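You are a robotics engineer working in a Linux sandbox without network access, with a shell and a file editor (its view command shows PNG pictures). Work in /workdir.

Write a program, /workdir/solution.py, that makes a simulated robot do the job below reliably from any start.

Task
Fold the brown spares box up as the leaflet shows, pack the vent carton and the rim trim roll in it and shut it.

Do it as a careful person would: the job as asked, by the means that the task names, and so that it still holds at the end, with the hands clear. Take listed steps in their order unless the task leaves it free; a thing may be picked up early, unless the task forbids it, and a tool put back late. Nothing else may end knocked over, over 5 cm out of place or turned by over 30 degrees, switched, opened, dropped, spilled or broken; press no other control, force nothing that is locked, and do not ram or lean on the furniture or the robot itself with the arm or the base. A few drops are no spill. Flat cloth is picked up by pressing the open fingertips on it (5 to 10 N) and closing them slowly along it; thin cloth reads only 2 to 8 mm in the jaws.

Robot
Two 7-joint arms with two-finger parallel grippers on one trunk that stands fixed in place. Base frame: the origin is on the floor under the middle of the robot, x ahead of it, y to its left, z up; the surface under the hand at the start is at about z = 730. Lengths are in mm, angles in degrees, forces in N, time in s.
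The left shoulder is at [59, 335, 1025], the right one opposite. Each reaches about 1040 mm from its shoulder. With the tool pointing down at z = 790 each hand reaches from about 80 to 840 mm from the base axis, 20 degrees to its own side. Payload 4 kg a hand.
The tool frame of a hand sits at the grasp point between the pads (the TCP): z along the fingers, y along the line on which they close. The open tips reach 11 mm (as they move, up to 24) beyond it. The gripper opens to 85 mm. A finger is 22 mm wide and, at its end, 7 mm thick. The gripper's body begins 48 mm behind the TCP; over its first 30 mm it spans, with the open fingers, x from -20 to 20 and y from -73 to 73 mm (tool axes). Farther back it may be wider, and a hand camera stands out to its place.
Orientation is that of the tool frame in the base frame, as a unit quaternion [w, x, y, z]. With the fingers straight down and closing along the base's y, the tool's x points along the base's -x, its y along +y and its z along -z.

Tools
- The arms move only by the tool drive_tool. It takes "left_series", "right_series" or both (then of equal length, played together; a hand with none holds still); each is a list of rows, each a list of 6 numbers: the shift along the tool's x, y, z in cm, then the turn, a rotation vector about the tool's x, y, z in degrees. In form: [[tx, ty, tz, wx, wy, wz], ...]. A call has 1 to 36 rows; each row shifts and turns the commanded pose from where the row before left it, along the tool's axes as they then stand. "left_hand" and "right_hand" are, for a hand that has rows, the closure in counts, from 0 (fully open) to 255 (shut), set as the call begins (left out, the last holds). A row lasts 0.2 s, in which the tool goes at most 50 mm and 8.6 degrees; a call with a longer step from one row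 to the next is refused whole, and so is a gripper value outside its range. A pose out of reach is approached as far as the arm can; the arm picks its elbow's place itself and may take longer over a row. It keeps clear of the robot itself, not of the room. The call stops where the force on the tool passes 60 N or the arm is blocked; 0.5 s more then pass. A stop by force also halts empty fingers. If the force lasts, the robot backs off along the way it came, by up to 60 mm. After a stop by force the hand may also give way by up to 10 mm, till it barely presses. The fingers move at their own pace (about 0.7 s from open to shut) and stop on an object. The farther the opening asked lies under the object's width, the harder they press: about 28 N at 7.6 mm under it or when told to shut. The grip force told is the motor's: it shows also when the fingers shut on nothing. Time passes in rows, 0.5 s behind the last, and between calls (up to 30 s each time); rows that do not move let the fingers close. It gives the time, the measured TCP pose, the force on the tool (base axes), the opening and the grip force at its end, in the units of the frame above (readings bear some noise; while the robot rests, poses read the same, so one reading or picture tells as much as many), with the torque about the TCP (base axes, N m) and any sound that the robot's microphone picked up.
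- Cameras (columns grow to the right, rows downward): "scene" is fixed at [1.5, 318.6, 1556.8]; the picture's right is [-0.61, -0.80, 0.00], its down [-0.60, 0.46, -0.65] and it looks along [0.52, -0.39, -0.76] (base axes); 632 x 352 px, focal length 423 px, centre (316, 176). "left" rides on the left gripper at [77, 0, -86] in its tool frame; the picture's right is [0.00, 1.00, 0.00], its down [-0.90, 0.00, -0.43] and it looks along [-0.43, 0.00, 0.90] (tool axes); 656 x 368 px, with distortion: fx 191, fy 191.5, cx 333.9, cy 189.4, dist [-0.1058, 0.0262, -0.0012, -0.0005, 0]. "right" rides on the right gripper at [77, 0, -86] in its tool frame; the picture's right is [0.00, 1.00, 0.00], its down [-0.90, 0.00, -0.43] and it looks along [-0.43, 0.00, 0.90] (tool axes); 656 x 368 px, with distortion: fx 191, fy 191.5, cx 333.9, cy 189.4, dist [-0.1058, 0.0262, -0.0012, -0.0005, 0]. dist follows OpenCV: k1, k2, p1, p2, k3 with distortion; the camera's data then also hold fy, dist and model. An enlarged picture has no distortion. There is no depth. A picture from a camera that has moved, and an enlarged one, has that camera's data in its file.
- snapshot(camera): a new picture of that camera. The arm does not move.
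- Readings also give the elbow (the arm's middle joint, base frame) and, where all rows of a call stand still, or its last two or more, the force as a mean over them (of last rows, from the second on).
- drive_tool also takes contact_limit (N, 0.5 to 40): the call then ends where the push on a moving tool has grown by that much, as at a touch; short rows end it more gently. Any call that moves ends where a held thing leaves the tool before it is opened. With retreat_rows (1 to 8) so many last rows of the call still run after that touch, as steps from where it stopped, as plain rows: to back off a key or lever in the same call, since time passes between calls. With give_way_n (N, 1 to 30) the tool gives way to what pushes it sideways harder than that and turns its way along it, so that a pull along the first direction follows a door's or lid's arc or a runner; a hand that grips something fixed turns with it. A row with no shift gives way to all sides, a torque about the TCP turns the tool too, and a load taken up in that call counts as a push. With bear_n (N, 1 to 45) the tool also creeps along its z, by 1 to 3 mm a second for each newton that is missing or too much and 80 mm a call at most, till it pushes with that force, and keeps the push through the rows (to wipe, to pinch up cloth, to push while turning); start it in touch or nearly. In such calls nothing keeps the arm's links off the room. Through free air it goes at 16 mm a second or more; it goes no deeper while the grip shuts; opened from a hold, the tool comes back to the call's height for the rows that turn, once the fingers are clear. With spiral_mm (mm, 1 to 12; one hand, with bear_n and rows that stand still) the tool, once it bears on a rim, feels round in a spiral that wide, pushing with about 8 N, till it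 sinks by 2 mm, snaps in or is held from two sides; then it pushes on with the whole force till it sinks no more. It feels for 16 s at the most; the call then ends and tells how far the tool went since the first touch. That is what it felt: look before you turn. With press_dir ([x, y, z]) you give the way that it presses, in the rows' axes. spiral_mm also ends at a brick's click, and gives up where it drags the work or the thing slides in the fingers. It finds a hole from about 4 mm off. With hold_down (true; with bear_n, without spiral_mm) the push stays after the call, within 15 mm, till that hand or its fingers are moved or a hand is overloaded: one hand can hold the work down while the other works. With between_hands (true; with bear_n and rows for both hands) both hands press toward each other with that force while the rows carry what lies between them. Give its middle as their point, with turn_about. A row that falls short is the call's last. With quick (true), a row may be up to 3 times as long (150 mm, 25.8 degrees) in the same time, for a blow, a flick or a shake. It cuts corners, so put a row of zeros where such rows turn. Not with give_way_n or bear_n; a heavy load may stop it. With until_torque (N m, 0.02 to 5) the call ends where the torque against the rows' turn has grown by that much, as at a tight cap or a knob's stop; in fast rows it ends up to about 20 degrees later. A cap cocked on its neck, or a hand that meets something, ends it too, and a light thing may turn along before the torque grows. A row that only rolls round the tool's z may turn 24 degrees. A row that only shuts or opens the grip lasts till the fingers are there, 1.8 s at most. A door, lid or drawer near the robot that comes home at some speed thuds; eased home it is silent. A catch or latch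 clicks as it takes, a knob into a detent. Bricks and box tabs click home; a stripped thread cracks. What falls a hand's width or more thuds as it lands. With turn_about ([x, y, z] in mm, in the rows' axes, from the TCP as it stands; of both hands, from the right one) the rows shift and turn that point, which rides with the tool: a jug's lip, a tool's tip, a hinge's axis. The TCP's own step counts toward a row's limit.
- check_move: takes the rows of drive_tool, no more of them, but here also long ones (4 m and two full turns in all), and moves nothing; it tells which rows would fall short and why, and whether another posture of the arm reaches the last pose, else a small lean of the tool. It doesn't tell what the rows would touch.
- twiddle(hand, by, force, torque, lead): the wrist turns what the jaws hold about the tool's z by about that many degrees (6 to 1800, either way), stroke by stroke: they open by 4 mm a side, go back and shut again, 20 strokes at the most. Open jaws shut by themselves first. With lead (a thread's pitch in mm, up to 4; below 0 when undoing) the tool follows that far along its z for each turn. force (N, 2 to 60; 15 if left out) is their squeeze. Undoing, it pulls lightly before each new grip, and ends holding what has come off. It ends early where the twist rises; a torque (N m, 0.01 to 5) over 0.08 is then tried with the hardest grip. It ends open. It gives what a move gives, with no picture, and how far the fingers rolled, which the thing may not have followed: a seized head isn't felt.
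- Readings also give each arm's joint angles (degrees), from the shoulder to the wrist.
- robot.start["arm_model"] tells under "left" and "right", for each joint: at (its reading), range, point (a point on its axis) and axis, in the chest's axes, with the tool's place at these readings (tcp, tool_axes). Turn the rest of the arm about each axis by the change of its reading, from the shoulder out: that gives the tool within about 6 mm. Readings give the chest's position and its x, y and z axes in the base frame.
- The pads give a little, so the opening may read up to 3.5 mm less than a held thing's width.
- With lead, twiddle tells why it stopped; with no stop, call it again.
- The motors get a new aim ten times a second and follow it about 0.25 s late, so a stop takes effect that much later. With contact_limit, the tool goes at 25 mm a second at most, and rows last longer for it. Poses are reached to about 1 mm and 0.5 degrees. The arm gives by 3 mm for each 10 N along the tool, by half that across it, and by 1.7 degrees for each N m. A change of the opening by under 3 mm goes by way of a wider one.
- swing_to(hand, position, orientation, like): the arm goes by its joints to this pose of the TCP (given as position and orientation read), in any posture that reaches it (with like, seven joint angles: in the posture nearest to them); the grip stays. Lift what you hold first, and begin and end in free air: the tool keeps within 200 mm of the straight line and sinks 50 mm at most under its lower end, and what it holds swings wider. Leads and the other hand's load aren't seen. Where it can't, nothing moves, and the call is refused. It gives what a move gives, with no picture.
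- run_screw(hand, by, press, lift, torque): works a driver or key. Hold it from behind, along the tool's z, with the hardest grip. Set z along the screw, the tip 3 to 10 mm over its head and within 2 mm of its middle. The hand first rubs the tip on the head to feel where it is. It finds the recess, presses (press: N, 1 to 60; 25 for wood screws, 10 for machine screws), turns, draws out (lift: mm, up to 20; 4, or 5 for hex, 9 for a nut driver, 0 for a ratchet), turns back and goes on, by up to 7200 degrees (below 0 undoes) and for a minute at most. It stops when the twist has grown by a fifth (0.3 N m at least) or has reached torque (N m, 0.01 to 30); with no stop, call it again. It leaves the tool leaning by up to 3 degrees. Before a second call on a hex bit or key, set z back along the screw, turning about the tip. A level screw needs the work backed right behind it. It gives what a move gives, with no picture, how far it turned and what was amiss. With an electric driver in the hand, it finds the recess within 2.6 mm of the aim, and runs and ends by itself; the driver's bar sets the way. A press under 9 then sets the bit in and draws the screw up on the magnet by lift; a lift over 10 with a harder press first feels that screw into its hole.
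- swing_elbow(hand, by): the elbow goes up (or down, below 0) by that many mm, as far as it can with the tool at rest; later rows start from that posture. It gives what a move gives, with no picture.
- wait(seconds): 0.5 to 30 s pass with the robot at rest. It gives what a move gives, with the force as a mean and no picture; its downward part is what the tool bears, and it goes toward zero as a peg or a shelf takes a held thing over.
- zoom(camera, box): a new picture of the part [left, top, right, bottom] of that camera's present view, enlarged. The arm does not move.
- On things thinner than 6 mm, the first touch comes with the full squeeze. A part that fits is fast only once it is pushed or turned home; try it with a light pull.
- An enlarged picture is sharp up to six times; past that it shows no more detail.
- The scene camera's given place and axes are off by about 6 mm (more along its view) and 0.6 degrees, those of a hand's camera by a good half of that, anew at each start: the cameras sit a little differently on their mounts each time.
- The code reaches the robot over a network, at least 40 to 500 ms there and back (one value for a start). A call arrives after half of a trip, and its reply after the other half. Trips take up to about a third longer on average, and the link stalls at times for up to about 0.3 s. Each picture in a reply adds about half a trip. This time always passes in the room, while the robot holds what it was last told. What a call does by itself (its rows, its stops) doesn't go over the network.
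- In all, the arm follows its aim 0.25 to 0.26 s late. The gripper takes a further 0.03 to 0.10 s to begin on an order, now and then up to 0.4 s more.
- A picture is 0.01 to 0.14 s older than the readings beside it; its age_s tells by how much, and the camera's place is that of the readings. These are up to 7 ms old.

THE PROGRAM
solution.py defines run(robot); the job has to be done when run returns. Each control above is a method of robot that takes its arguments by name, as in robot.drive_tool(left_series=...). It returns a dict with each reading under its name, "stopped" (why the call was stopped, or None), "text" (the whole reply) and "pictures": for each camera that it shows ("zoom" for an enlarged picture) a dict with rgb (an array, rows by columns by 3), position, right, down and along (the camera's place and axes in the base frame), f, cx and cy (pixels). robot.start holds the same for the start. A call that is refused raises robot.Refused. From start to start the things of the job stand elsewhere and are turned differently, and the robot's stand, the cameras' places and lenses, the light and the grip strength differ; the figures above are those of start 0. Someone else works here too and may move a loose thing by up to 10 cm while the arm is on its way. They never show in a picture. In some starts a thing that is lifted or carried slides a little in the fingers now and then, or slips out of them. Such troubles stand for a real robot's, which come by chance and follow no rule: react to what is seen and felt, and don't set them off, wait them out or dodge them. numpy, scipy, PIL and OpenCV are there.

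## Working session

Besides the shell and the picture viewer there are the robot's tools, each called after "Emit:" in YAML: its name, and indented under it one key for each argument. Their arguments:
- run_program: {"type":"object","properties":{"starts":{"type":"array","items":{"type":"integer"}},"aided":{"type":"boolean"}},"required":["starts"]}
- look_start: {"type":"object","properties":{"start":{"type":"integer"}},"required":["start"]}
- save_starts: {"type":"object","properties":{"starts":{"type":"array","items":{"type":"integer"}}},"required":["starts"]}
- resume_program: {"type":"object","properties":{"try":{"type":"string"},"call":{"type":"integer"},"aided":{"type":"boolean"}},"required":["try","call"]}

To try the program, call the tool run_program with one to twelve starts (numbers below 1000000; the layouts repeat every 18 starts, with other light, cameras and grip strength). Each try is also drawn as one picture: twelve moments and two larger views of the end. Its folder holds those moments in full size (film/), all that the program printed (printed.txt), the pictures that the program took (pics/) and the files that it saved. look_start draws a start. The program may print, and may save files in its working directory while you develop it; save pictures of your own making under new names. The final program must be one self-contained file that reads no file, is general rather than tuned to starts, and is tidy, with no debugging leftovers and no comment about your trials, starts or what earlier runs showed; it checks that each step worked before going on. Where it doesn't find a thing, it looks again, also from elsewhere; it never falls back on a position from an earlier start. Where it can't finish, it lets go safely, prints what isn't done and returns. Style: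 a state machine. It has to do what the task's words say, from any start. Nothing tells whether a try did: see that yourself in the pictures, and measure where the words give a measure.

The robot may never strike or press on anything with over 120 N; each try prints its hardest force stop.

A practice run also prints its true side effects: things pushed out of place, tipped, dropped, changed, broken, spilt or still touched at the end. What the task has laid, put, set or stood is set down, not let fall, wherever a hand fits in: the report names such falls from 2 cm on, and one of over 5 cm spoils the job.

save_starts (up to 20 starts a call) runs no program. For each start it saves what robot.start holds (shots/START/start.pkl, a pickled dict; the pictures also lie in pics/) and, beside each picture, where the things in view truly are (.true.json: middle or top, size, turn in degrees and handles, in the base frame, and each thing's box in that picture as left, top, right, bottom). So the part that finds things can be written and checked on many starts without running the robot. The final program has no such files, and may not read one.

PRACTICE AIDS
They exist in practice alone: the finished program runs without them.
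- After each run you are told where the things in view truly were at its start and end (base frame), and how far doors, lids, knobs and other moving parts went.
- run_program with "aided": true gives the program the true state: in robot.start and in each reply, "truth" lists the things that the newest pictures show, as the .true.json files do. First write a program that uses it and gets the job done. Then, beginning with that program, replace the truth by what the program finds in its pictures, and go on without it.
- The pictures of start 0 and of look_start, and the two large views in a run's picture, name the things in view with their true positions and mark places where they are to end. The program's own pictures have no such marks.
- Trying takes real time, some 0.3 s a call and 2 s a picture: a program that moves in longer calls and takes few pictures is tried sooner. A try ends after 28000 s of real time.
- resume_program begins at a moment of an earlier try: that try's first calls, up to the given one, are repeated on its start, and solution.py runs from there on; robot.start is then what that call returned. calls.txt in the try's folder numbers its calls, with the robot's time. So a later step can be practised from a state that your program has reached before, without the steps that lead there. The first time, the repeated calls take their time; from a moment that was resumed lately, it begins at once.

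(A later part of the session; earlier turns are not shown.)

```bash
cd /workdir; ls; ls dev dev/src; wc -l dev/src/*.py; cat dev/src/a_head.py dev/src/b_shapes.py
```

```text
dev
m1.png
m2.png
pics
runs
shots
solution.py
start0
tab.py
dev:
col.py
dl.sh
drop.sh
ed.py
err.py
exp1.py
fitc.py
fw.sh
geo.py
kin.py
lg.sh
lib0.py
lib1.py
lib2.py
m1.py
mk.py
mont.py
o12.png
o6.png
o9.png
ops.py
shim.py
sm.sh
src
src_ctx5
src_ctx8
src_ctx9
t1.py
t10.py
t11.py
t12.py
t13.py
t14.py
t15.py
t2.py
t3.py
t4.py
t5.py
t6.py
t7.py
t8.py
t9.py
top.py
top12.npy
top6.npy
top9.npy
vlib.py
x1.py
x2.py
x3.py
x4.py
x5.py
x6.py
x7.py

dev/src:
a_head.py
b_shapes.py
c_vision.py
d_motion.py
e_bench.py
f_job.py
   72 dev/src/a_head.py
  140 dev/src/b_shapes.py
  270 dev/src/c_vision.py
  239 dev/src/d_motion.py
  499 dev/src/e_bench.py
  525 dev/src/f_job.py
 1745 total
"""Folds the brown spares box, packs the vent carton and the rim trim roll in it and shuts it.

The job is a state machine (class Job). Lengths are in mm, angles in degrees, forces in N.

Work is described in the box frame: its origin is on the table under the middle of the box's
floor, x points away from the robot, y toward the box's front wall and z up. Where the lid lies
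to the robot's left the frame is mirrored and the hands swap their parts.
"""
from collections import Counter, namedtuple
from contextlib import suppress
from functools import partial

import cv2
import numpy as np
from scipy import ndimage
from scipy.spatial import cKDTree
from scipy.spatial.transform import Rotation

X, Y, Z = np.eye(3)
TABLE_HEIGHT = 730.0        # roughly; it is measured by touch


class Setback(Exception):
    """A step did not go as it should. The state machine looks again and repeats it."""


class Misplaced(Setback):
    """The box or an item does not lie where the work needs it."""


class Slipped(Setback):
    """What was between the fingers has left them."""


def vec(*values):
    return np.array(values, float)


def cos_sin(angle):
    return np.cos(np.radians(angle)), np.sin(np.radians(angle))


def turn(axis, angle):
    """The matrix of a turn about a unit axis."""
    c, s = cos_sin(angle)
    x, y, z = axis
    return c * np.eye(3) + s * np.array([[0, -z, y], [z, 0, -x], [-y, x, 0]]) + (1 - c) * np.outer(axis, axis)


def wrap(angle, low=-180.0):
    return (angle - low) % 360.0 + low


class Frame:
    """A place on the table. With handed = -1 its y axis is mirrored."""

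    def __init__(self, x, y, z, yaw=0.0, handed=1):
        self.origin = vec(x, y, z)
        self.yaw = yaw
        self.handed = handed
        self.axes = turn(Z, yaw) * vec(1, handed, 1)

    def world(self, points):
        return self.origin + np.asarray(points, float) @ self.axes.T

    def local(self, points):
        return (np.asarray(points, float) - self.origin) @ self.axes

    def heading(self, angle):
        return self.yaw + self.handed * angle


# ---------------------------------------------------------------------------------------------
# The shapes of the things
# ---------------------------------------------------------------------------------------------

CARD = 3.0                  # thickness of the card
SIDE_HINGE, SIDE_LENGTH = 96.5, 45.2
EAR_HINGE = 78.2
FRONT_HINGE, FRONT_LENGTH = 81.7, 94.8
BACK_HINGE, BACK_LENGTH = -81.6, 44.8
LID_HINGE, LID_LENGTH = -126.4, 153.2
WING_HINGE, WING_LENGTH = 92.0, 36.5
FLAP_HINGE, FLAP_LENGTH = -279.6, 36.9
WALL_HEIGHT = 48.0
CARTON_FLAT, CARTON_ON_SIDE = (80.0, 48.0, 28.0), (80.0, 28.0, 48.0)
ROLL_DIAMETER, ROLL_HEIGHT = 56.0, 20.0
SIDES = {"far": 1, "near": -1}

# A convex piece of a thing. One that hangs on a parent folds up about the line through `hinge`
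# that lies square to `outward`, by the angle that bears its name.
Slab = namedtuple("Slab", "name outline thickness parent hinge outward", defaults=(None, None, None))


def oblong(x0, x1, y0, y1):
    return [(x0, y0), (x1, y0), (x1, y1), (x0, y1)]


def blank_slabs():
    """The panels of the box as they lie when it is flat."""
    def across(name, parent, half, y0, y1, taper=0.0):
        outline = [(-half, y0), (half, y0), (half - taper, y1), (taper - half, y1)]
        return Slab(name, outline, CARD, parent, (0, y0), np.sign(y1 - y0) * Y)

    slabs = [
        Slab("floor", oblong(-SIDE_HINGE, SIDE_HINGE, BACK_HINGE, FRONT_HINGE), CARD),
        across("front wall", "floor", 95.0, FRONT_HINGE, 126.7),
        across("wall top", "front wall", 94.0, 126.7, 133.4),
        across("inner wall", "wall top", 93.5, 133.4, FRONT_HINGE + FRONT_LENGTH, taper=3.0),
        across("back wall", "floor", 95.0, BACK_HINGE, LID_HINGE),
        across("lid", "back wall", WING_HINGE, LID_HINGE, FLAP_HINGE),
        across("flap", "lid", 87.5, FLAP_HINGE, FLAP_HINGE - FLAP_LENGTH, taper=12.3)]
    for where, sign in SIDES.items():
        def piece(name, parent, hinge, outward, outline):
            slabs.append(Slab(name, np.array(outline) * (sign, 1), CARD, parent,
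                              (sign * hinge[0], hinge[1]), outward * vec(sign, 1, 1)))

        side = f"{where} side"
        piece(side, "floor", (SIDE_HINGE, 0), X, oblong(SIDE_HINGE, SIDE_HINGE + SIDE_LENGTH, -EAR_HINGE, EAR_HINGE))
        piece(f"{where} front ear", side, (0, EAR_HINGE), Y,
              [(99.5, EAR_HINGE), (140, EAR_HINGE), (140, 118), (130.3, 136.5), (99.5, 136.5)])
        piece(f"{where} back ear", side, (0, -EAR_HINGE), -Y,
              [(99.5, -EAR_HINGE), (140, -EAR_HINGE), (140, -110), (130, -130), (99.5, -130)])
        piece(f"{where} wing", "lid", (WING_HINGE, 0), X,
              [(92, -131), (107, -140), (117.5, -153), (128.5, -173), (128.5, -258), (92, -273)])
        piece("inner wall", "wall top", (0, 133.4), Y, oblong(37, 69, 170, 179.5))
    return slabs


def carton_slabs(length, width, height):
    return [Slab("vent carton", oblong(-length / 2, length / 2, -width / 2, width / 2), height)]


def roll_slabs():
    return [Slab("rim trim roll", ROLL_DIAMETER / 2 * np.transpose(cos_sin(np.arange(0, 360, 15))), ROLL_HEIGHT)]


class Thing:
    """A body of slabs, with what is known of its place and its hinges."""

    def __init__(self, colour, slabs, spacing):
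        self.name = slabs[0].name
        self.colour = colour
        self.spacing = spacing
        self.state = dict(x=0.0, y=0.0, z=TABLE_HEIGHT, yaw=0.0, handed=1, base=self.name)
        self.state.update({slab.name: 0.0 for slab in slabs if slab.parent})
        self.take_shape(slabs)

    def take_shape(self, slabs):
        self.slabs = slabs
        self.width, self.height = np.ptp(np.array(slabs[0].outline)[:, 1]), slabs[0].thickness
        self.corners, points, directions, owners = [], [], [], []
        for index, slab in enumerate(slabs):
            low = np.c_[slab.outline, np.zeros(len(slab.outline))]
            high = low + slab.thickness * Z
            self.corners.append(np.vstack([low, high]))
            for start, end in zip(np.vstack([low, high, low]),
                                  np.vstack([np.roll(low, 1, 0), np.roll(high, 1, 0), high])):
                length = np.linalg.norm(end - start)
                count = round(length / self.spacing)
                points += [start + (end - start) * (i + 0.5) / count for i in range(count)]
                directions += [(end - start) / length] * count
                owners += [index] * count
        self.edge_points, self.edge_directions, self.owners = map(np.array, (points, directions, owners))

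    @property
    def frame(self):
        return Frame(*(self.state[key] for key in ("x", "y", "z", "yaw", "handed")))

    def placements(self):
        """The turn and the shift that take each slab to where it is. The base, which the thing rests on,
        has that place in the frame which it has with all hinges flat."""
        placed = {}
        for slab in self.slabs:
            if slab.parent is None:
                placed[slab.name] = np.eye(3), np.zeros(3)
            elif slab.name not in placed:
                rotation, shift = placed[slab.parent]
                fold = turn(vec(slab.outward[1], -slab.outward[0], 0), self.state[slab.name])
                pivot = vec(*slab.hinge, CARD / 2)
                placed[slab.name] = rotation @ fold, shift + rotation @ (pivot - fold @ pivot)
        rotations, shifts = map(np.array, zip(*(placed[slab.name] for slab in self.slabs)))
        (rotation, shift), frame = placed[self.state["base"]], self.frame
        return frame.axes @ rotation.T @ rotations, frame.world((shifts - shift) @ rotation)

    def edges(self, which=slice(None)):
        """Points on the slabs' edges, and the edges' directions there."""
        rotations, shifts = self.placements()
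        rotations, shifts = rotations[self.owners[which]], shifts[self.owners[which]]
        return (np.einsum("nij,nj->ni", rotations, self.edge_points[which]) + shifts,
                np.einsum("nij,nj->ni", rotations, self.edge_directions[which]))

    def outline(self, eye, room):
        """The edge points on the outline as seen from the eye, with that much free background beside
        them: their indices, their places and the directions that lead away from the thing."""
        points, directions = self.edges()
        normals = np.cross(directions, points - eye)
        normals /= np.linalg.norm(normals, axis=1)[:, None] + 1e-9
        rays = points + np.multiply.outer([0.2, room, -0.2, -room], normals) - eye
        flat = rays[..., :2] / np.maximum(-rays[..., 2:], 1.0)
        covered = np.zeros(flat.shape[:2], bool)
        for corners, rotation, shift in zip(self.corners, *self.placements()):
            rays = corners @ rotation.T + shift - eye
            hull = cv2.convexHull((rays[:, :2] / np.maximum(-rays[:, 2:], 1.0)).astype(np.float32))[:, 0]
            inward = (np.roll(hull, -1, 0) - hull) @ [[0, 1], [-1, 0]]
            covered |= np.all(flat @ inward.T >= np.sum(hull * inward, axis=1), axis=-1)
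        ahead = ~covered[0] & ~covered[1] & covered[2] & covered[3]
        behind = covered[0] & covered[1] & ~covered[2] & ~covered[3]
        which = np.flatnonzero(ahead | behind)
        return which, points[which], normals[which] * np.where(ahead[which], 1, -1)[:, None]
```

```bash
cd /workdir; cat dev/src/c_vision.py
```

```text
# ---------------------------------------------------------------------------------------------
# Seeing
# ---------------------------------------------------------------------------------------------

TABLE_COLOUR = vec(112, 148, 130)
PLACE = dict(x=30.0, y=30.0, yaw=10.0)      # how far a fit may be expected to move a thing
FOUND, SURE = 0.5, 0.75                     # the share of a thing's outline that has to agree


class View:
    """A picture with its colours sorted. `mount` corrects the camera's given place: a shift, a turn
    in degrees, and the pixels by which the card's edge seems to lie too far out."""

    def __init__(self, picture, mount):
        self.picture = picture
        self.mount = mount
        self.axes = np.array([picture["right"], picture["down"], picture["along"]], float)
        rgb = cv2.GaussianBlur(np.asarray(picture["rgb"], np.float32), (0, 0), 0.7)
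        green = (rgb[..., 1] > 1.15 * rgb[..., 0] + 3) & (rgb[..., 1] > rgb[..., 2])
        glare = rgb.min(axis=2) > 225
        if green.sum() > 500:
            rgb *= TABLE_COLOUR / np.median(rgb[green], axis=0)
        self.green = rgb[..., 1]
        total = rgb.sum(axis=2) + 15
        warm = (rgb[..., 0] - rgb[..., 1]) / total
        yellow = (rgb[..., 1] - rgb[..., 2]) / total
        light = total / TABLE_COLOUR.sum()
        bright = np.maximum(light - 1.45, glare - 0.5) / 10
        # Each tone is above zero on things of that colour.
        self.tones = {
            "table": np.minimum(-0.04 - warm, yellow),
            "brown": np.minimum(warm + 0.025, yellow - 0.035),
            "blue": np.maximum(-0.02 - yellow, np.minimum(bright, 0.02 - yellow)),
            "black": np.minimum.reduce([warm + 0.045, 0.035 - yellow, yellow + 0.03, (0.95 - light) / 5])}
        labels, _ = ndimage.label(self.tones["black"] > 0)
        own_hand = np.isin(labels, labels[-1, labels.shape[1] // 4:-labels.shape[1] // 4]) & (labels > 0)
        self.masks = {colour: (tone > 0) & ~own_hand for colour, tone in self.tones.items()}
        # White counts as blue only where it is print or glare on something blue.
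        labels, _ = ndimage.label(self.masks["blue"])
        share = np.bincount(labels.ravel(), (yellow < -0.07).ravel()) / np.bincount(labels.ravel())
        self.masks["blue"] &= share[labels] > 0.15
        self.masks["black"] = ndimage.binary_fill_holes(self.masks["black"]) & ~self.masks["blue"]

    @property
    def eye(self):
        return self.picture["position"] + self.mount[:3] @ self.axes

    def project(self, points):
        """The pixels at which the points show; far off the picture for those out of sight."""
        picture = self.picture
        axes = Rotation.from_rotvec(np.radians(self.mount[3:6])).as_matrix() @ self.axes
        x, y, z = np.moveaxis((points - self.eye) @ axes.T, -1, 0)
        x, y = x / np.maximum(z, 1e-3), y / np.maximum(z, 1e-3)
        r2 = x * x + y * y
        k1, k2, p1, p2, k3 = picture.get("dist", np.zeros(5))
        gain = 1 + r2 * (k1 + r2 * (k2 + r2 * k3))
        u = (x * gain + 2 * p1 * x * y + p2 * (r2 + 2 * x * x)) * picture["f"] + picture["cx"]
        v = (y * gain + 2 * p2 * x * y + p1 * (r2 + 2 * y * y)) * picture.get("fy", picture["f"]) + picture["cy"]
        return np.where((r2 < 6)[..., None], np.stack([u, v], -1), -1e4)

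    def background(self, colour):
        return (self.masks["table"] | self.masks["brown"]) & ~self.masks[colour]

    @staticmethod
    def sample(image, pixels, order=0):
        return ndimage.map_coordinates(image.astype(np.float32), [pixels[..., 1], pixels[..., 0]], order=order)

    def likeness(self, colour):
        """1 where the picture shows that colour, -1 on its background, 0 on anything else."""
        return self.masks[colour] * 1.0 - self.background(colour)

    def silhouette(self, thing):
        mask = np.zeros(self.green.shape, np.uint8)
        pixels = np.round(self.project(thing.edges()[0])).astype(np.int32)
        for index in range(len(thing.slabs)):
            own = pixels[(thing.owners == index) & (pixels[:, 0] > -9000)]
            if len(own) > 2:
                cv2.fillConvexPoly(mask, cv2.convexHull(own), 1)
        return mask > 0

    def find_edges(self, thing, reach):
        """Looks across the thing's expected outline for the real one, so many pixels each way."""
        which, points, normals = thing.outline(self.eye, 5.0)
        pixels = self.project(points)
        along = self.project(points + thing.edges(which)[1]) - pixels
        across = along @ [[0, 1], [-1, 0]] / (np.linalg.norm(along, axis=1)[:, None] + 1e-9)
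        across *= np.sign(np.sum(across * (self.project(points + normals) - pixels), axis=1))[:, None]
        steps = np.arange(-reach - 2, reach + 2.1, 0.5)
        lines = pixels[:, None] + steps[:, None] * across[:, None]
        tone = self.sample(self.tones[thing.colour], lines, order=1)
        inside = self.sample(self.masks[thing.colour], lines) > 0
        outside = self.sample(self.background(thing.colour), lines) > 0
        before, after = tone[:, 4:-5], tone[:, 5:-4]
        crossing = (before > 0) & (after <= 0) & inside[:, :-9] & outside[:, 9:]
        offsets = np.where(crossing, steps[4:-5] + 0.5 * before / np.maximum(before - after, 1e-9), np.inf)
        offsets = offsets[np.arange(len(which)), np.abs(offsets).argmin(axis=1)]
        found = np.isfinite(offsets)
        plain = (inside | outside)[:, [0, -1]].all(axis=1)
        pixels, across = pixels[found] + offsets[found, None] * across[found], across[found]
        if thing.colour == "black":
            pixels = self.halfway(pixels, across)
        return which[found], pixels, across, np.sum(plain | found)

    def halfway(self, pixels, across):
        """In the blur at a dark thing's edge the background's hue prevails: brightness tells the edge better."""
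        steps = np.arange(-1.5, 3.6, 0.5)
        light = self.sample(self.green, pixels[:, None] + steps[:, None] * across[:, None], order=1)
        dark = (light[:, -1:] - light) / np.maximum(light[:, -1:] - light[:, :1], 10)
        return pixels + (steps[0] - 0.25 + 0.5 * np.clip(dark, 0, 1).sum(axis=1))[:, None] * across


def match(thing, views, margin, shifts=((0, 0),), yaws=(0,)):
    """How well the thing's outline suits the views (-1 to 1), for each of the turns and shifts."""
    centre = thing.frame.origin
    shifts = np.c_[shifts, np.zeros(len(shifts))][:, None] + centre
    scores = np.zeros((len(yaws), len(shifts)))
    for view in views:
        _, points, normals = thing.outline(view.eye, margin)
        likeness = view.likeness(thing.colour)
        every = max(1, len(points) * scores.size // 3000000)
        for sign in (1, -1) if len(points) else ():
            probes = (points - sign * margin * normals - centre)[::every]
            for row, yaw in zip(scores, yaws):
                row += sign * view.sample(likeness, view.project(shifts + probes @ turn(Z, yaw).T)).mean(axis=1)
    return scores / (2 * len(views))


def search(thing, views, span, step, yaws, allowed=None, count=1):
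    """The likeliest states of the thing within span of where it was, the best first."""
    ticks = np.arange(-span, span + 1, step)
    shifts = np.stack(np.meshgrid(ticks, ticks), -1).reshape(-1, 2)
    if allowed:
        shifts = shifts[allowed(shifts + thing.frame.origin[:2])]
    if not len(shifts):
        return []
    scores = match(thing, views, max(0.8 * step, 4.0), shifts, yaws)
    states = []
    for row in np.argsort(-scores.max(axis=1))[:count]:
        x, y = thing.frame.origin[:2] + shifts[scores[row].argmax()]
        states.append(dict(thing.state, x=x, y=y, yaw=wrap(thing.state["yaw"] + yaws[row])))
    return states


def fit(thing, views, spreads, mounts=()):
    """Fits the outline to the edges in the views. Free to change are the entries of the thing's state
    that have a spread, and the given camera mounts. Tells what share of the outline in sight agrees."""
    free = [(thing.state, key, thing.state[key], spread) for key, spread in spreads.items()]
    free += [(mount, i, 0.0, spread) for mount in mounts for i, spread in enumerate((4, 4, 8, 0.5, 0.5, 0.5, 0.5))]
    for reach in (7, 5, 3, 2.5, 2.5):
        edges = [view.find_edges(thing, reach) for view in views]

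        def misses():
            points = thing.edges()[0]
            return np.concatenate([
                np.sum((pixels - view.project(points[which])) * across, axis=1) - view.mount[6]
                for view, (which, pixels, across, _) in zip(views, edges)])

        miss = misses()
        if len(miss) < 12:
            return 0.0
        slopes = []
        for owner, key, _, spread in free:
            owner[key] += 0.01 * spread
            slopes.append((miss - misses()) / 0.01)
            owner[key] -= 0.01 * spread
        slopes = np.array(slopes)
        drift = np.array([(owner[key] - expected) / spread for owner, key, expected, spread in free])
        change = np.zeros(len(free))
        for _ in range(5):
            weighted = slopes / (1 + ((miss - change @ slopes) / (reach / 4)) ** 2)
            change = np.linalg.solve(weighted @ slopes.T + np.eye(len(free)), weighted @ miss - drift)
        for (owner, key, _, spread), amount in zip(free, change):
            owner[key] += amount * spread
    return np.sum(np.abs(misses()) < 1.5) / sum(edge[3] for edge in edges)


def locate(thing, views, spreads, span, step, yaws, allowed=None, mounts=()):
    """Finds the thing where it was or else within span of there. Tells what share of its outline agrees,
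    or 0 if it is not found. The given camera mounts are fitted anew along with it."""
    def agreement(state):
        thing.state = dict(state)
        for mount in mounts:
            mount[:] = 0
        return fit(thing, views, spreads, mounts)

    def sharpen(state):
        thing.state = state
        return search(thing, views, step, step / 4, np.arange(-8, 9, 2) if len(yaws) > 1 else yaws)[0]

    before = dict(thing.state)
    share = 0.0 if mounts else agreement(before)
    if share < SURE:
        thing.state = before
        guesses = [sharpen(state) for state in [before] + search(thing, views, span, step, yaws, allowed, count=5)]
        share = agreement(max(guesses, key=agreement))
    if share < FOUND:
        thing.state = before
        return 0.0
    return share


def read_hinges(thing, views, shapes):
    """Gives the thing that one of the shapes (hinge angles by name) which suits the views best,
    by its outline and by its area. It stays as expected where they can't tell."""
    expected = {name: thing.state[name] for name in shapes[0]}
    area = max(1, sum(view.silhouette(thing).sum() for view in views))

    def score(shape):
        thing.state.update(shape)
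        cover = sum(view.likeness(thing.colour)[view.silhouette(thing)].sum() for view in views) / area
        return match(thing, views, 4.0)[0, 0] + cover - max(abs(shape[name] - expected[name]) for name in shape) / 2000

    thing.state.update(max([expected, *shapes], key=score))


def angles_of(name, first, last, step):
    return [{name: float(angle)} for angle in range(first, last + 1, step)]


class TableMap:
    """The table seen from above: where its top is, and what other things stand on it."""

    CELL = 4.0
    CORNER = vec(100, -700)
    SIZE = (220, 350)

    def __init__(self, views, height):
        cells = np.moveaxis(np.indices(self.SIZE), 0, -1) * self.CELL + self.CORNER
        points = np.dstack([cells, np.full(self.SIZE, height)])
        bare = np.any([view.sample(view.masks["table"], view.project(points)) for view in views], axis=0)
        labels, _ = ndimage.label(ndimage.binary_opening(bare, iterations=2))
        areas = np.bincount(labels.ravel())
        self.bare = (labels > 0) & (areas[labels] > 1500)
        if not self.bare.any():
            raise Setback("the table is not in sight")
        self.top = self.fill(np.argwhere(self.bare))
        self.inside = ndimage.distance_transform_edt(np.pad(self.top, 1))[1:-1, 1:-1] * self.CELL
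        self.inside -= ndimage.distance_transform_edt(~self.top) * self.CELL
        self.clear = None

    def fill(self, cells):
        hull = cv2.convexHull(np.round(cells[:, ::-1]).astype(np.int32))
        return cv2.fillConvexPoly(np.zeros(self.SIZE, np.uint8), hull, 1) > 0

    def mark_obstacles(self, things):
        """Whatever hides the table, besides these things, is to be kept clear of."""
        blocked = self.top & ~self.bare
        for thing in things:
            for corners, rotation, shift in zip(thing.corners, *thing.placements()):
                footprint = self.fill(((corners @ rotation.T + shift)[:, :2] - self.CORNER) / self.CELL)
                blocked &= ndimage.distance_transform_edt(~footprint) * self.CELL > 12 + corners[:, 2].max()
        blocked = ndimage.binary_opening(blocked, iterations=4)
        self.clear = ndimage.distance_transform_edt(~blocked) * self.CELL if blocked.any() else self.inside * 0 + 500

    def block(self, spot):
        """Notes an obstacle that was felt rather than seen."""
        cells = np.moveaxis(np.indices(self.SIZE), 0, -1) * self.CELL + self.CORNER
        self.clear = np.minimum(self.clear, np.linalg.norm(cells - spot[:2], axis=-1))

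    def read(self, image, points):
        cells = (np.asarray(points)[..., :2] - self.CORNER) / self.CELL
        return ndimage.map_coordinates(image, np.moveaxis(cells, -1, 0), order=1, mode="nearest")

    def from_edge(self, points):
        return self.read(self.inside, points)

    def from_obstacles(self, points):
        return self.read(self.clear, points)
```

```bash
cd /workdir; cat dev/src/d_motion.py
```

```text
# ---------------------------------------------------------------------------------------------
# Hands
# ---------------------------------------------------------------------------------------------

# How a hand is held: the heading of its camera seen from above, and how far and toward which
# heading its wrist leans.
Stance = namedtuple("Stance", "camera lean toward", defaults=(0, 0))
UPRIGHT = Stance(180)
TIP = 24.0                  # from the TCP to the ends of the shut fingers
WRIST = 334.0               # from there back to the wrist
REACH = (275.0, 712.0)      # how near to and how far from its shoulder a wrist goes with ease
SHUT, OPEN = 0.0, 85.3


def tool_axes(pose):
    """A pose is the fingertips' place, the camera's heading and the wrist's lean along x and y."""
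    lean = Rotation.from_rotvec(np.radians([-pose[5], pose[4], 0.0])).as_matrix()
    return lean @ turn(Z, pose[3]) * vec(1, -1, -1)


def tool_point(pose):
    return pose[:3] - TIP * tool_axes(pose)[:, 2]


class Hand:
    """One arm. Its fingertips are steered in the frame that the rig works in."""

    POSTURE = (-17, 27, -60, 67, 23, 99, 143)       # elbow up and out
    JOINT_STIFFNESS = vec(1000, 1000, 1000, 1000, 480, 480, 480) * 1e3     # N mm per radian
    TOOL_GIVE = np.diag([0.14, 0.14, 0.31])         # mm per N

    def __init__(self, rig, side, start):
        self.rig = rig
        self.side = side
        self.outward = 1 if side == "left" else -1
        chest = np.array(start["chest axes"], float).T
        origin = np.array(start["chest position"], float)
        model = start["arm_model"][side]
        self.joint_zero = np.array(model["at"], float)
        self.joint_points = np.array(model["point"], float) @ chest.T + origin
        self.joint_axes = np.array(model["axis"], float) @ chest.T
        self.joint_axes /= np.linalg.norm(self.joint_axes, axis=1)[:, None]
        self.shoulder = self.joint_points[1]
        self.aim = self.measured()
        self.stance = UPRIGHT

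    def reading(self, name):
        return np.array(self.rig.reply[f"{self.side}_{name}"], float)

    def wrap_camera(self, heading):
        """The same heading, within the range that the wrist turns through."""
        return wrap(heading, 135.0 if self.side == "left" else -135.0)

    def measured(self):
        axes = Rotation.from_quat(np.roll(self.reading("orientation"), -1)).as_matrix()
        up = -axes[:, 2]
        lean = np.degrees(np.arccos(np.clip(up[2], -1, 1))) * up[:2] / max(np.hypot(*up[:2]), 1e-9)
        camera = tool_axes(np.r_[0, 0, 0, 0, lean]).T @ axes[:, 0]
        heading = self.wrap_camera(np.degrees(np.arctan2(-camera[1], camera[0])))
        return np.r_[self.reading("position") + TIP * axes[:, 2], heading, lean]

    @property
    def tip(self):
        return self.rig.frame.local(self.measured()[:3])

    @property
    def aimed_tip(self):
        return self.rig.frame.local(self.aim[:3])

    @property
    def force(self):
        return self.reading("force") @ self.rig.frame.axes

    @property
    def opening(self):
        return float(self.reading("gripper_width"))

    @property
    def holding(self):
        return self.opening > 1.5 and self.reading("grasp_force") > 5

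    def strain(self, tips, stance, frame):
        """How far the wrist would be out of easy reach with the fingertips at these places (base frame)."""
        lean = stance.lean * np.array(cos_sin(frame.heading(stance.toward)))
        arm = tips - WRIST * tool_axes(np.r_[0, 0, 0, 0, lean])[:, 2] - self.shoulder
        length = np.linalg.norm(arm, axis=-1, keepdims=True)
        level = np.maximum(np.sum(arm[..., :2] ** 2, axis=-1, keepdims=True), 1.0)
        return arm[..., :2] * length * (length - np.clip(length, *REACH)) / level

    def pose(self, tip, stance, frame=None):
        """The pose for that place and stance; the hand leans a little more where its reach asks for it."""
        frame = frame or self.rig.frame
        tip = frame.world(tip)
        relief = np.clip(-self.strain(tip, stance, frame) / WRIST, -0.3, 0.3)
        lean = stance.lean * np.array(cos_sin(frame.heading(stance.toward))) + np.degrees(relief)
        return np.r_[tip + 9 * np.linalg.norm(relief) * Z, self.wrap_camera(frame.heading(stance.camera)), lean]

    def compliance(self):
        """The matrix that tells how far a force on the fingertips bends the arm as it now stands."""
        rotation, shift, points, axes = np.eye(3), np.zeros(3), [], []
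        for point, axis, angle in zip(self.joint_points, self.joint_axes,
                                      self.reading("joint angles") - self.joint_zero):
            points.append(rotation @ point + shift)
            axes.append(rotation @ axis)
            step = turn(axis, angle)
            shift = shift + rotation @ (point - step @ point)
            rotation = rotation @ step
        pose = self.measured()
        at_tip = np.cross(axes, pose[:3] - np.array(points))
        at_tool = np.cross(axes, tool_point(pose) - np.array(points))
        tool = tool_axes(pose)
        give = at_tool.T @ (at_tip / self.JOINT_STIFFNESS[:, None]) + tool @ self.TOOL_GIVE @ tool.T
        return self.rig.frame.axes.T @ give @ self.rig.frame.axes

    def bend(self, force):
        """How far to aim beyond a contact to meet that force; no farther than the arm takes without stopping."""
        bend = self.compliance() @ force
        return bend * min(1.0, 33 / np.linalg.norm(bend))

    def path(self, *tips, stance=None):
        self.stance = stance or self.stance
        return [self.pose(tip, self.stance) for tip in tips]

    def move(self, *tips, stance=None, grip=None, **options):
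        grips = {} if grip is None else {self: grip}
        return self.rig.drive({self: self.path(*tips, stance=stance)}, grips, **options)

    def sink(self, *tips, limit=6.0):
        """Goes where nothing should be in the way, gently enough to stop if something is.
        The arm follows short rows more exactly than long ones."""
        if self.move(*tips, touch=limit, step=5):
            raise Setback(f"the {self.side} hand met something")

    def slide(self, tip, opening, step=4):
        """Moves along what is between the fingers. The robot takes that for a slip and stops, so it goes on."""
        for _ in range(3):
            with suppress(Slipped):
                self.move(tip, tip, grip=opening, step=step)
                return

    def lift_off(self, height):
        """The path that takes the load off the fingertips without dragging them, and then rises."""
        tip = self.measured()[:3]
        return [np.r_[tip + rise * Z, self.aim[3:]] for rise in (3, max(3, height - self.tip[2]))]

    def grip(self, opening):
        self.rig.drive({self: [self.aim] * 2}, {self: opening})

    def raise_elbow(self):
        """As the right hand leans outward, its elbow sinks toward the next bench."""
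        stopped = self.side == "right" and self.rig.call("swing_elbow", hand=self.side, by=150)["stopped"]
        if stopped:
            raise Setback(stopped)

    def swing(self, pose, posture=None):
        """Goes by the joints. This also sets the hand's aim anew, which stops and loads leave a little off."""
        like = self.reading("joint angles") if posture is None else posture
        orientation = np.roll(Rotation.from_matrix(tool_axes(pose)).as_quat(), 1)
        reply = self.rig.call("swing_to", hand=self.side, position=tool_point(pose).tolist(),
                              orientation=orientation.tolist(), like=[float(angle) for angle in like])
        if reply["stopped"]:
            raise Setback(reply["stopped"])
        self.aim = pose


class Rig:
    """The robot with its two hands and its latest readings."""

    def __init__(self, robot):
        self.robot = robot
        self.reply = robot.start
        self.sounds = ""
        self.frame = Frame(0, 0, TABLE_HEIGHT)
        self.left = Hand(self, "left", robot.start)
        self.right = Hand(self, "right", robot.start)
        self.hands = (self.left, self.right)

    def call(self, control, **arguments):
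        try:
            reply = getattr(self.robot, control)(**arguments)
        except self.robot.Refused as refusal:
            raise Setback(f"{control} was refused: {refusal}") from refusal
        if "left_position" in reply:
            self.reply = reply
            self.sounds += str(reply.get("heard") or "")
            for hand in self.hands if reply["stopped"] else ():
                hand.aim = hand.measured()
        return reply

    def wait(self, seconds):
        self.call("wait", seconds=float(seconds))

    @staticmethod
    def subdivide(start, waypoints, step):
        poses = []
        for goal in waypoints:
            shift = np.linalg.norm(goal[:3] - start[:3])
            angle = np.hypot(goal[3] - start[3], np.linalg.norm(goal[4:] - start[4:]))
            count = max(1, int(np.ceil(max(shift / step, angle / 7.0) - 1e-6)))
            poses += list(np.linspace(start, goal, count + 1)[1:])
            start = goal
        return poses

    @staticmethod
    def rows(poses):
        rows = []
        for start, goal in zip(poses, poses[1:]):
            axes = tool_axes(start)
            shift = (tool_point(goal) - tool_point(start)) @ axes / 10
            twist = Rotation.from_matrix(axes.T @ tool_axes(goal)).as_rotvec()
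            rows.append(np.r_[shift, np.degrees(twist)].tolist())
        return rows

    def drive(self, paths, grips=None, step=40, touch=None):
        """Takes the hands along their paths. With touch, it tells whether so hard a touch ended the move."""
        paths = {hand: self.subdivide(hand.aim, path, step) for hand, path in paths.items()}
        length = max(map(len, paths.values()))
        for first in range(0, length, 36):
            arguments = {"contact_limit": touch} if touch else {}
            for hand, path in paths.items():
                poses = [path[min(i, len(path) - 1)] for i in range(first, min(first + 36, length))]
                arguments[f"{hand.side}_series"] = self.rows([hand.aim] + poses)
                if grips and hand in grips:
                    arguments[f"{hand.side}_hand"] = round(np.interp(grips[hand], (SHUT, 42, OPEN), (255, 128, 0)))
                hand.aim = poses[-1]
            stopped = self.call("drive_tool", **arguments)["stopped"]
            if stopped and "left the tool" in stopped:
                raise Slipped(stopped)
            if stopped and touch:
                return True
            if stopped:
                raise Setback(stopped)
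            for hand in paths:
                if np.linalg.norm(hand.measured()[:3] - hand.aim[:3]) > 12 + np.linalg.norm(hand.force):
                    hand.aim = hand.measured()
                    raise Setback(f"the {hand.side} hand fell short of its aim")
        return False
```

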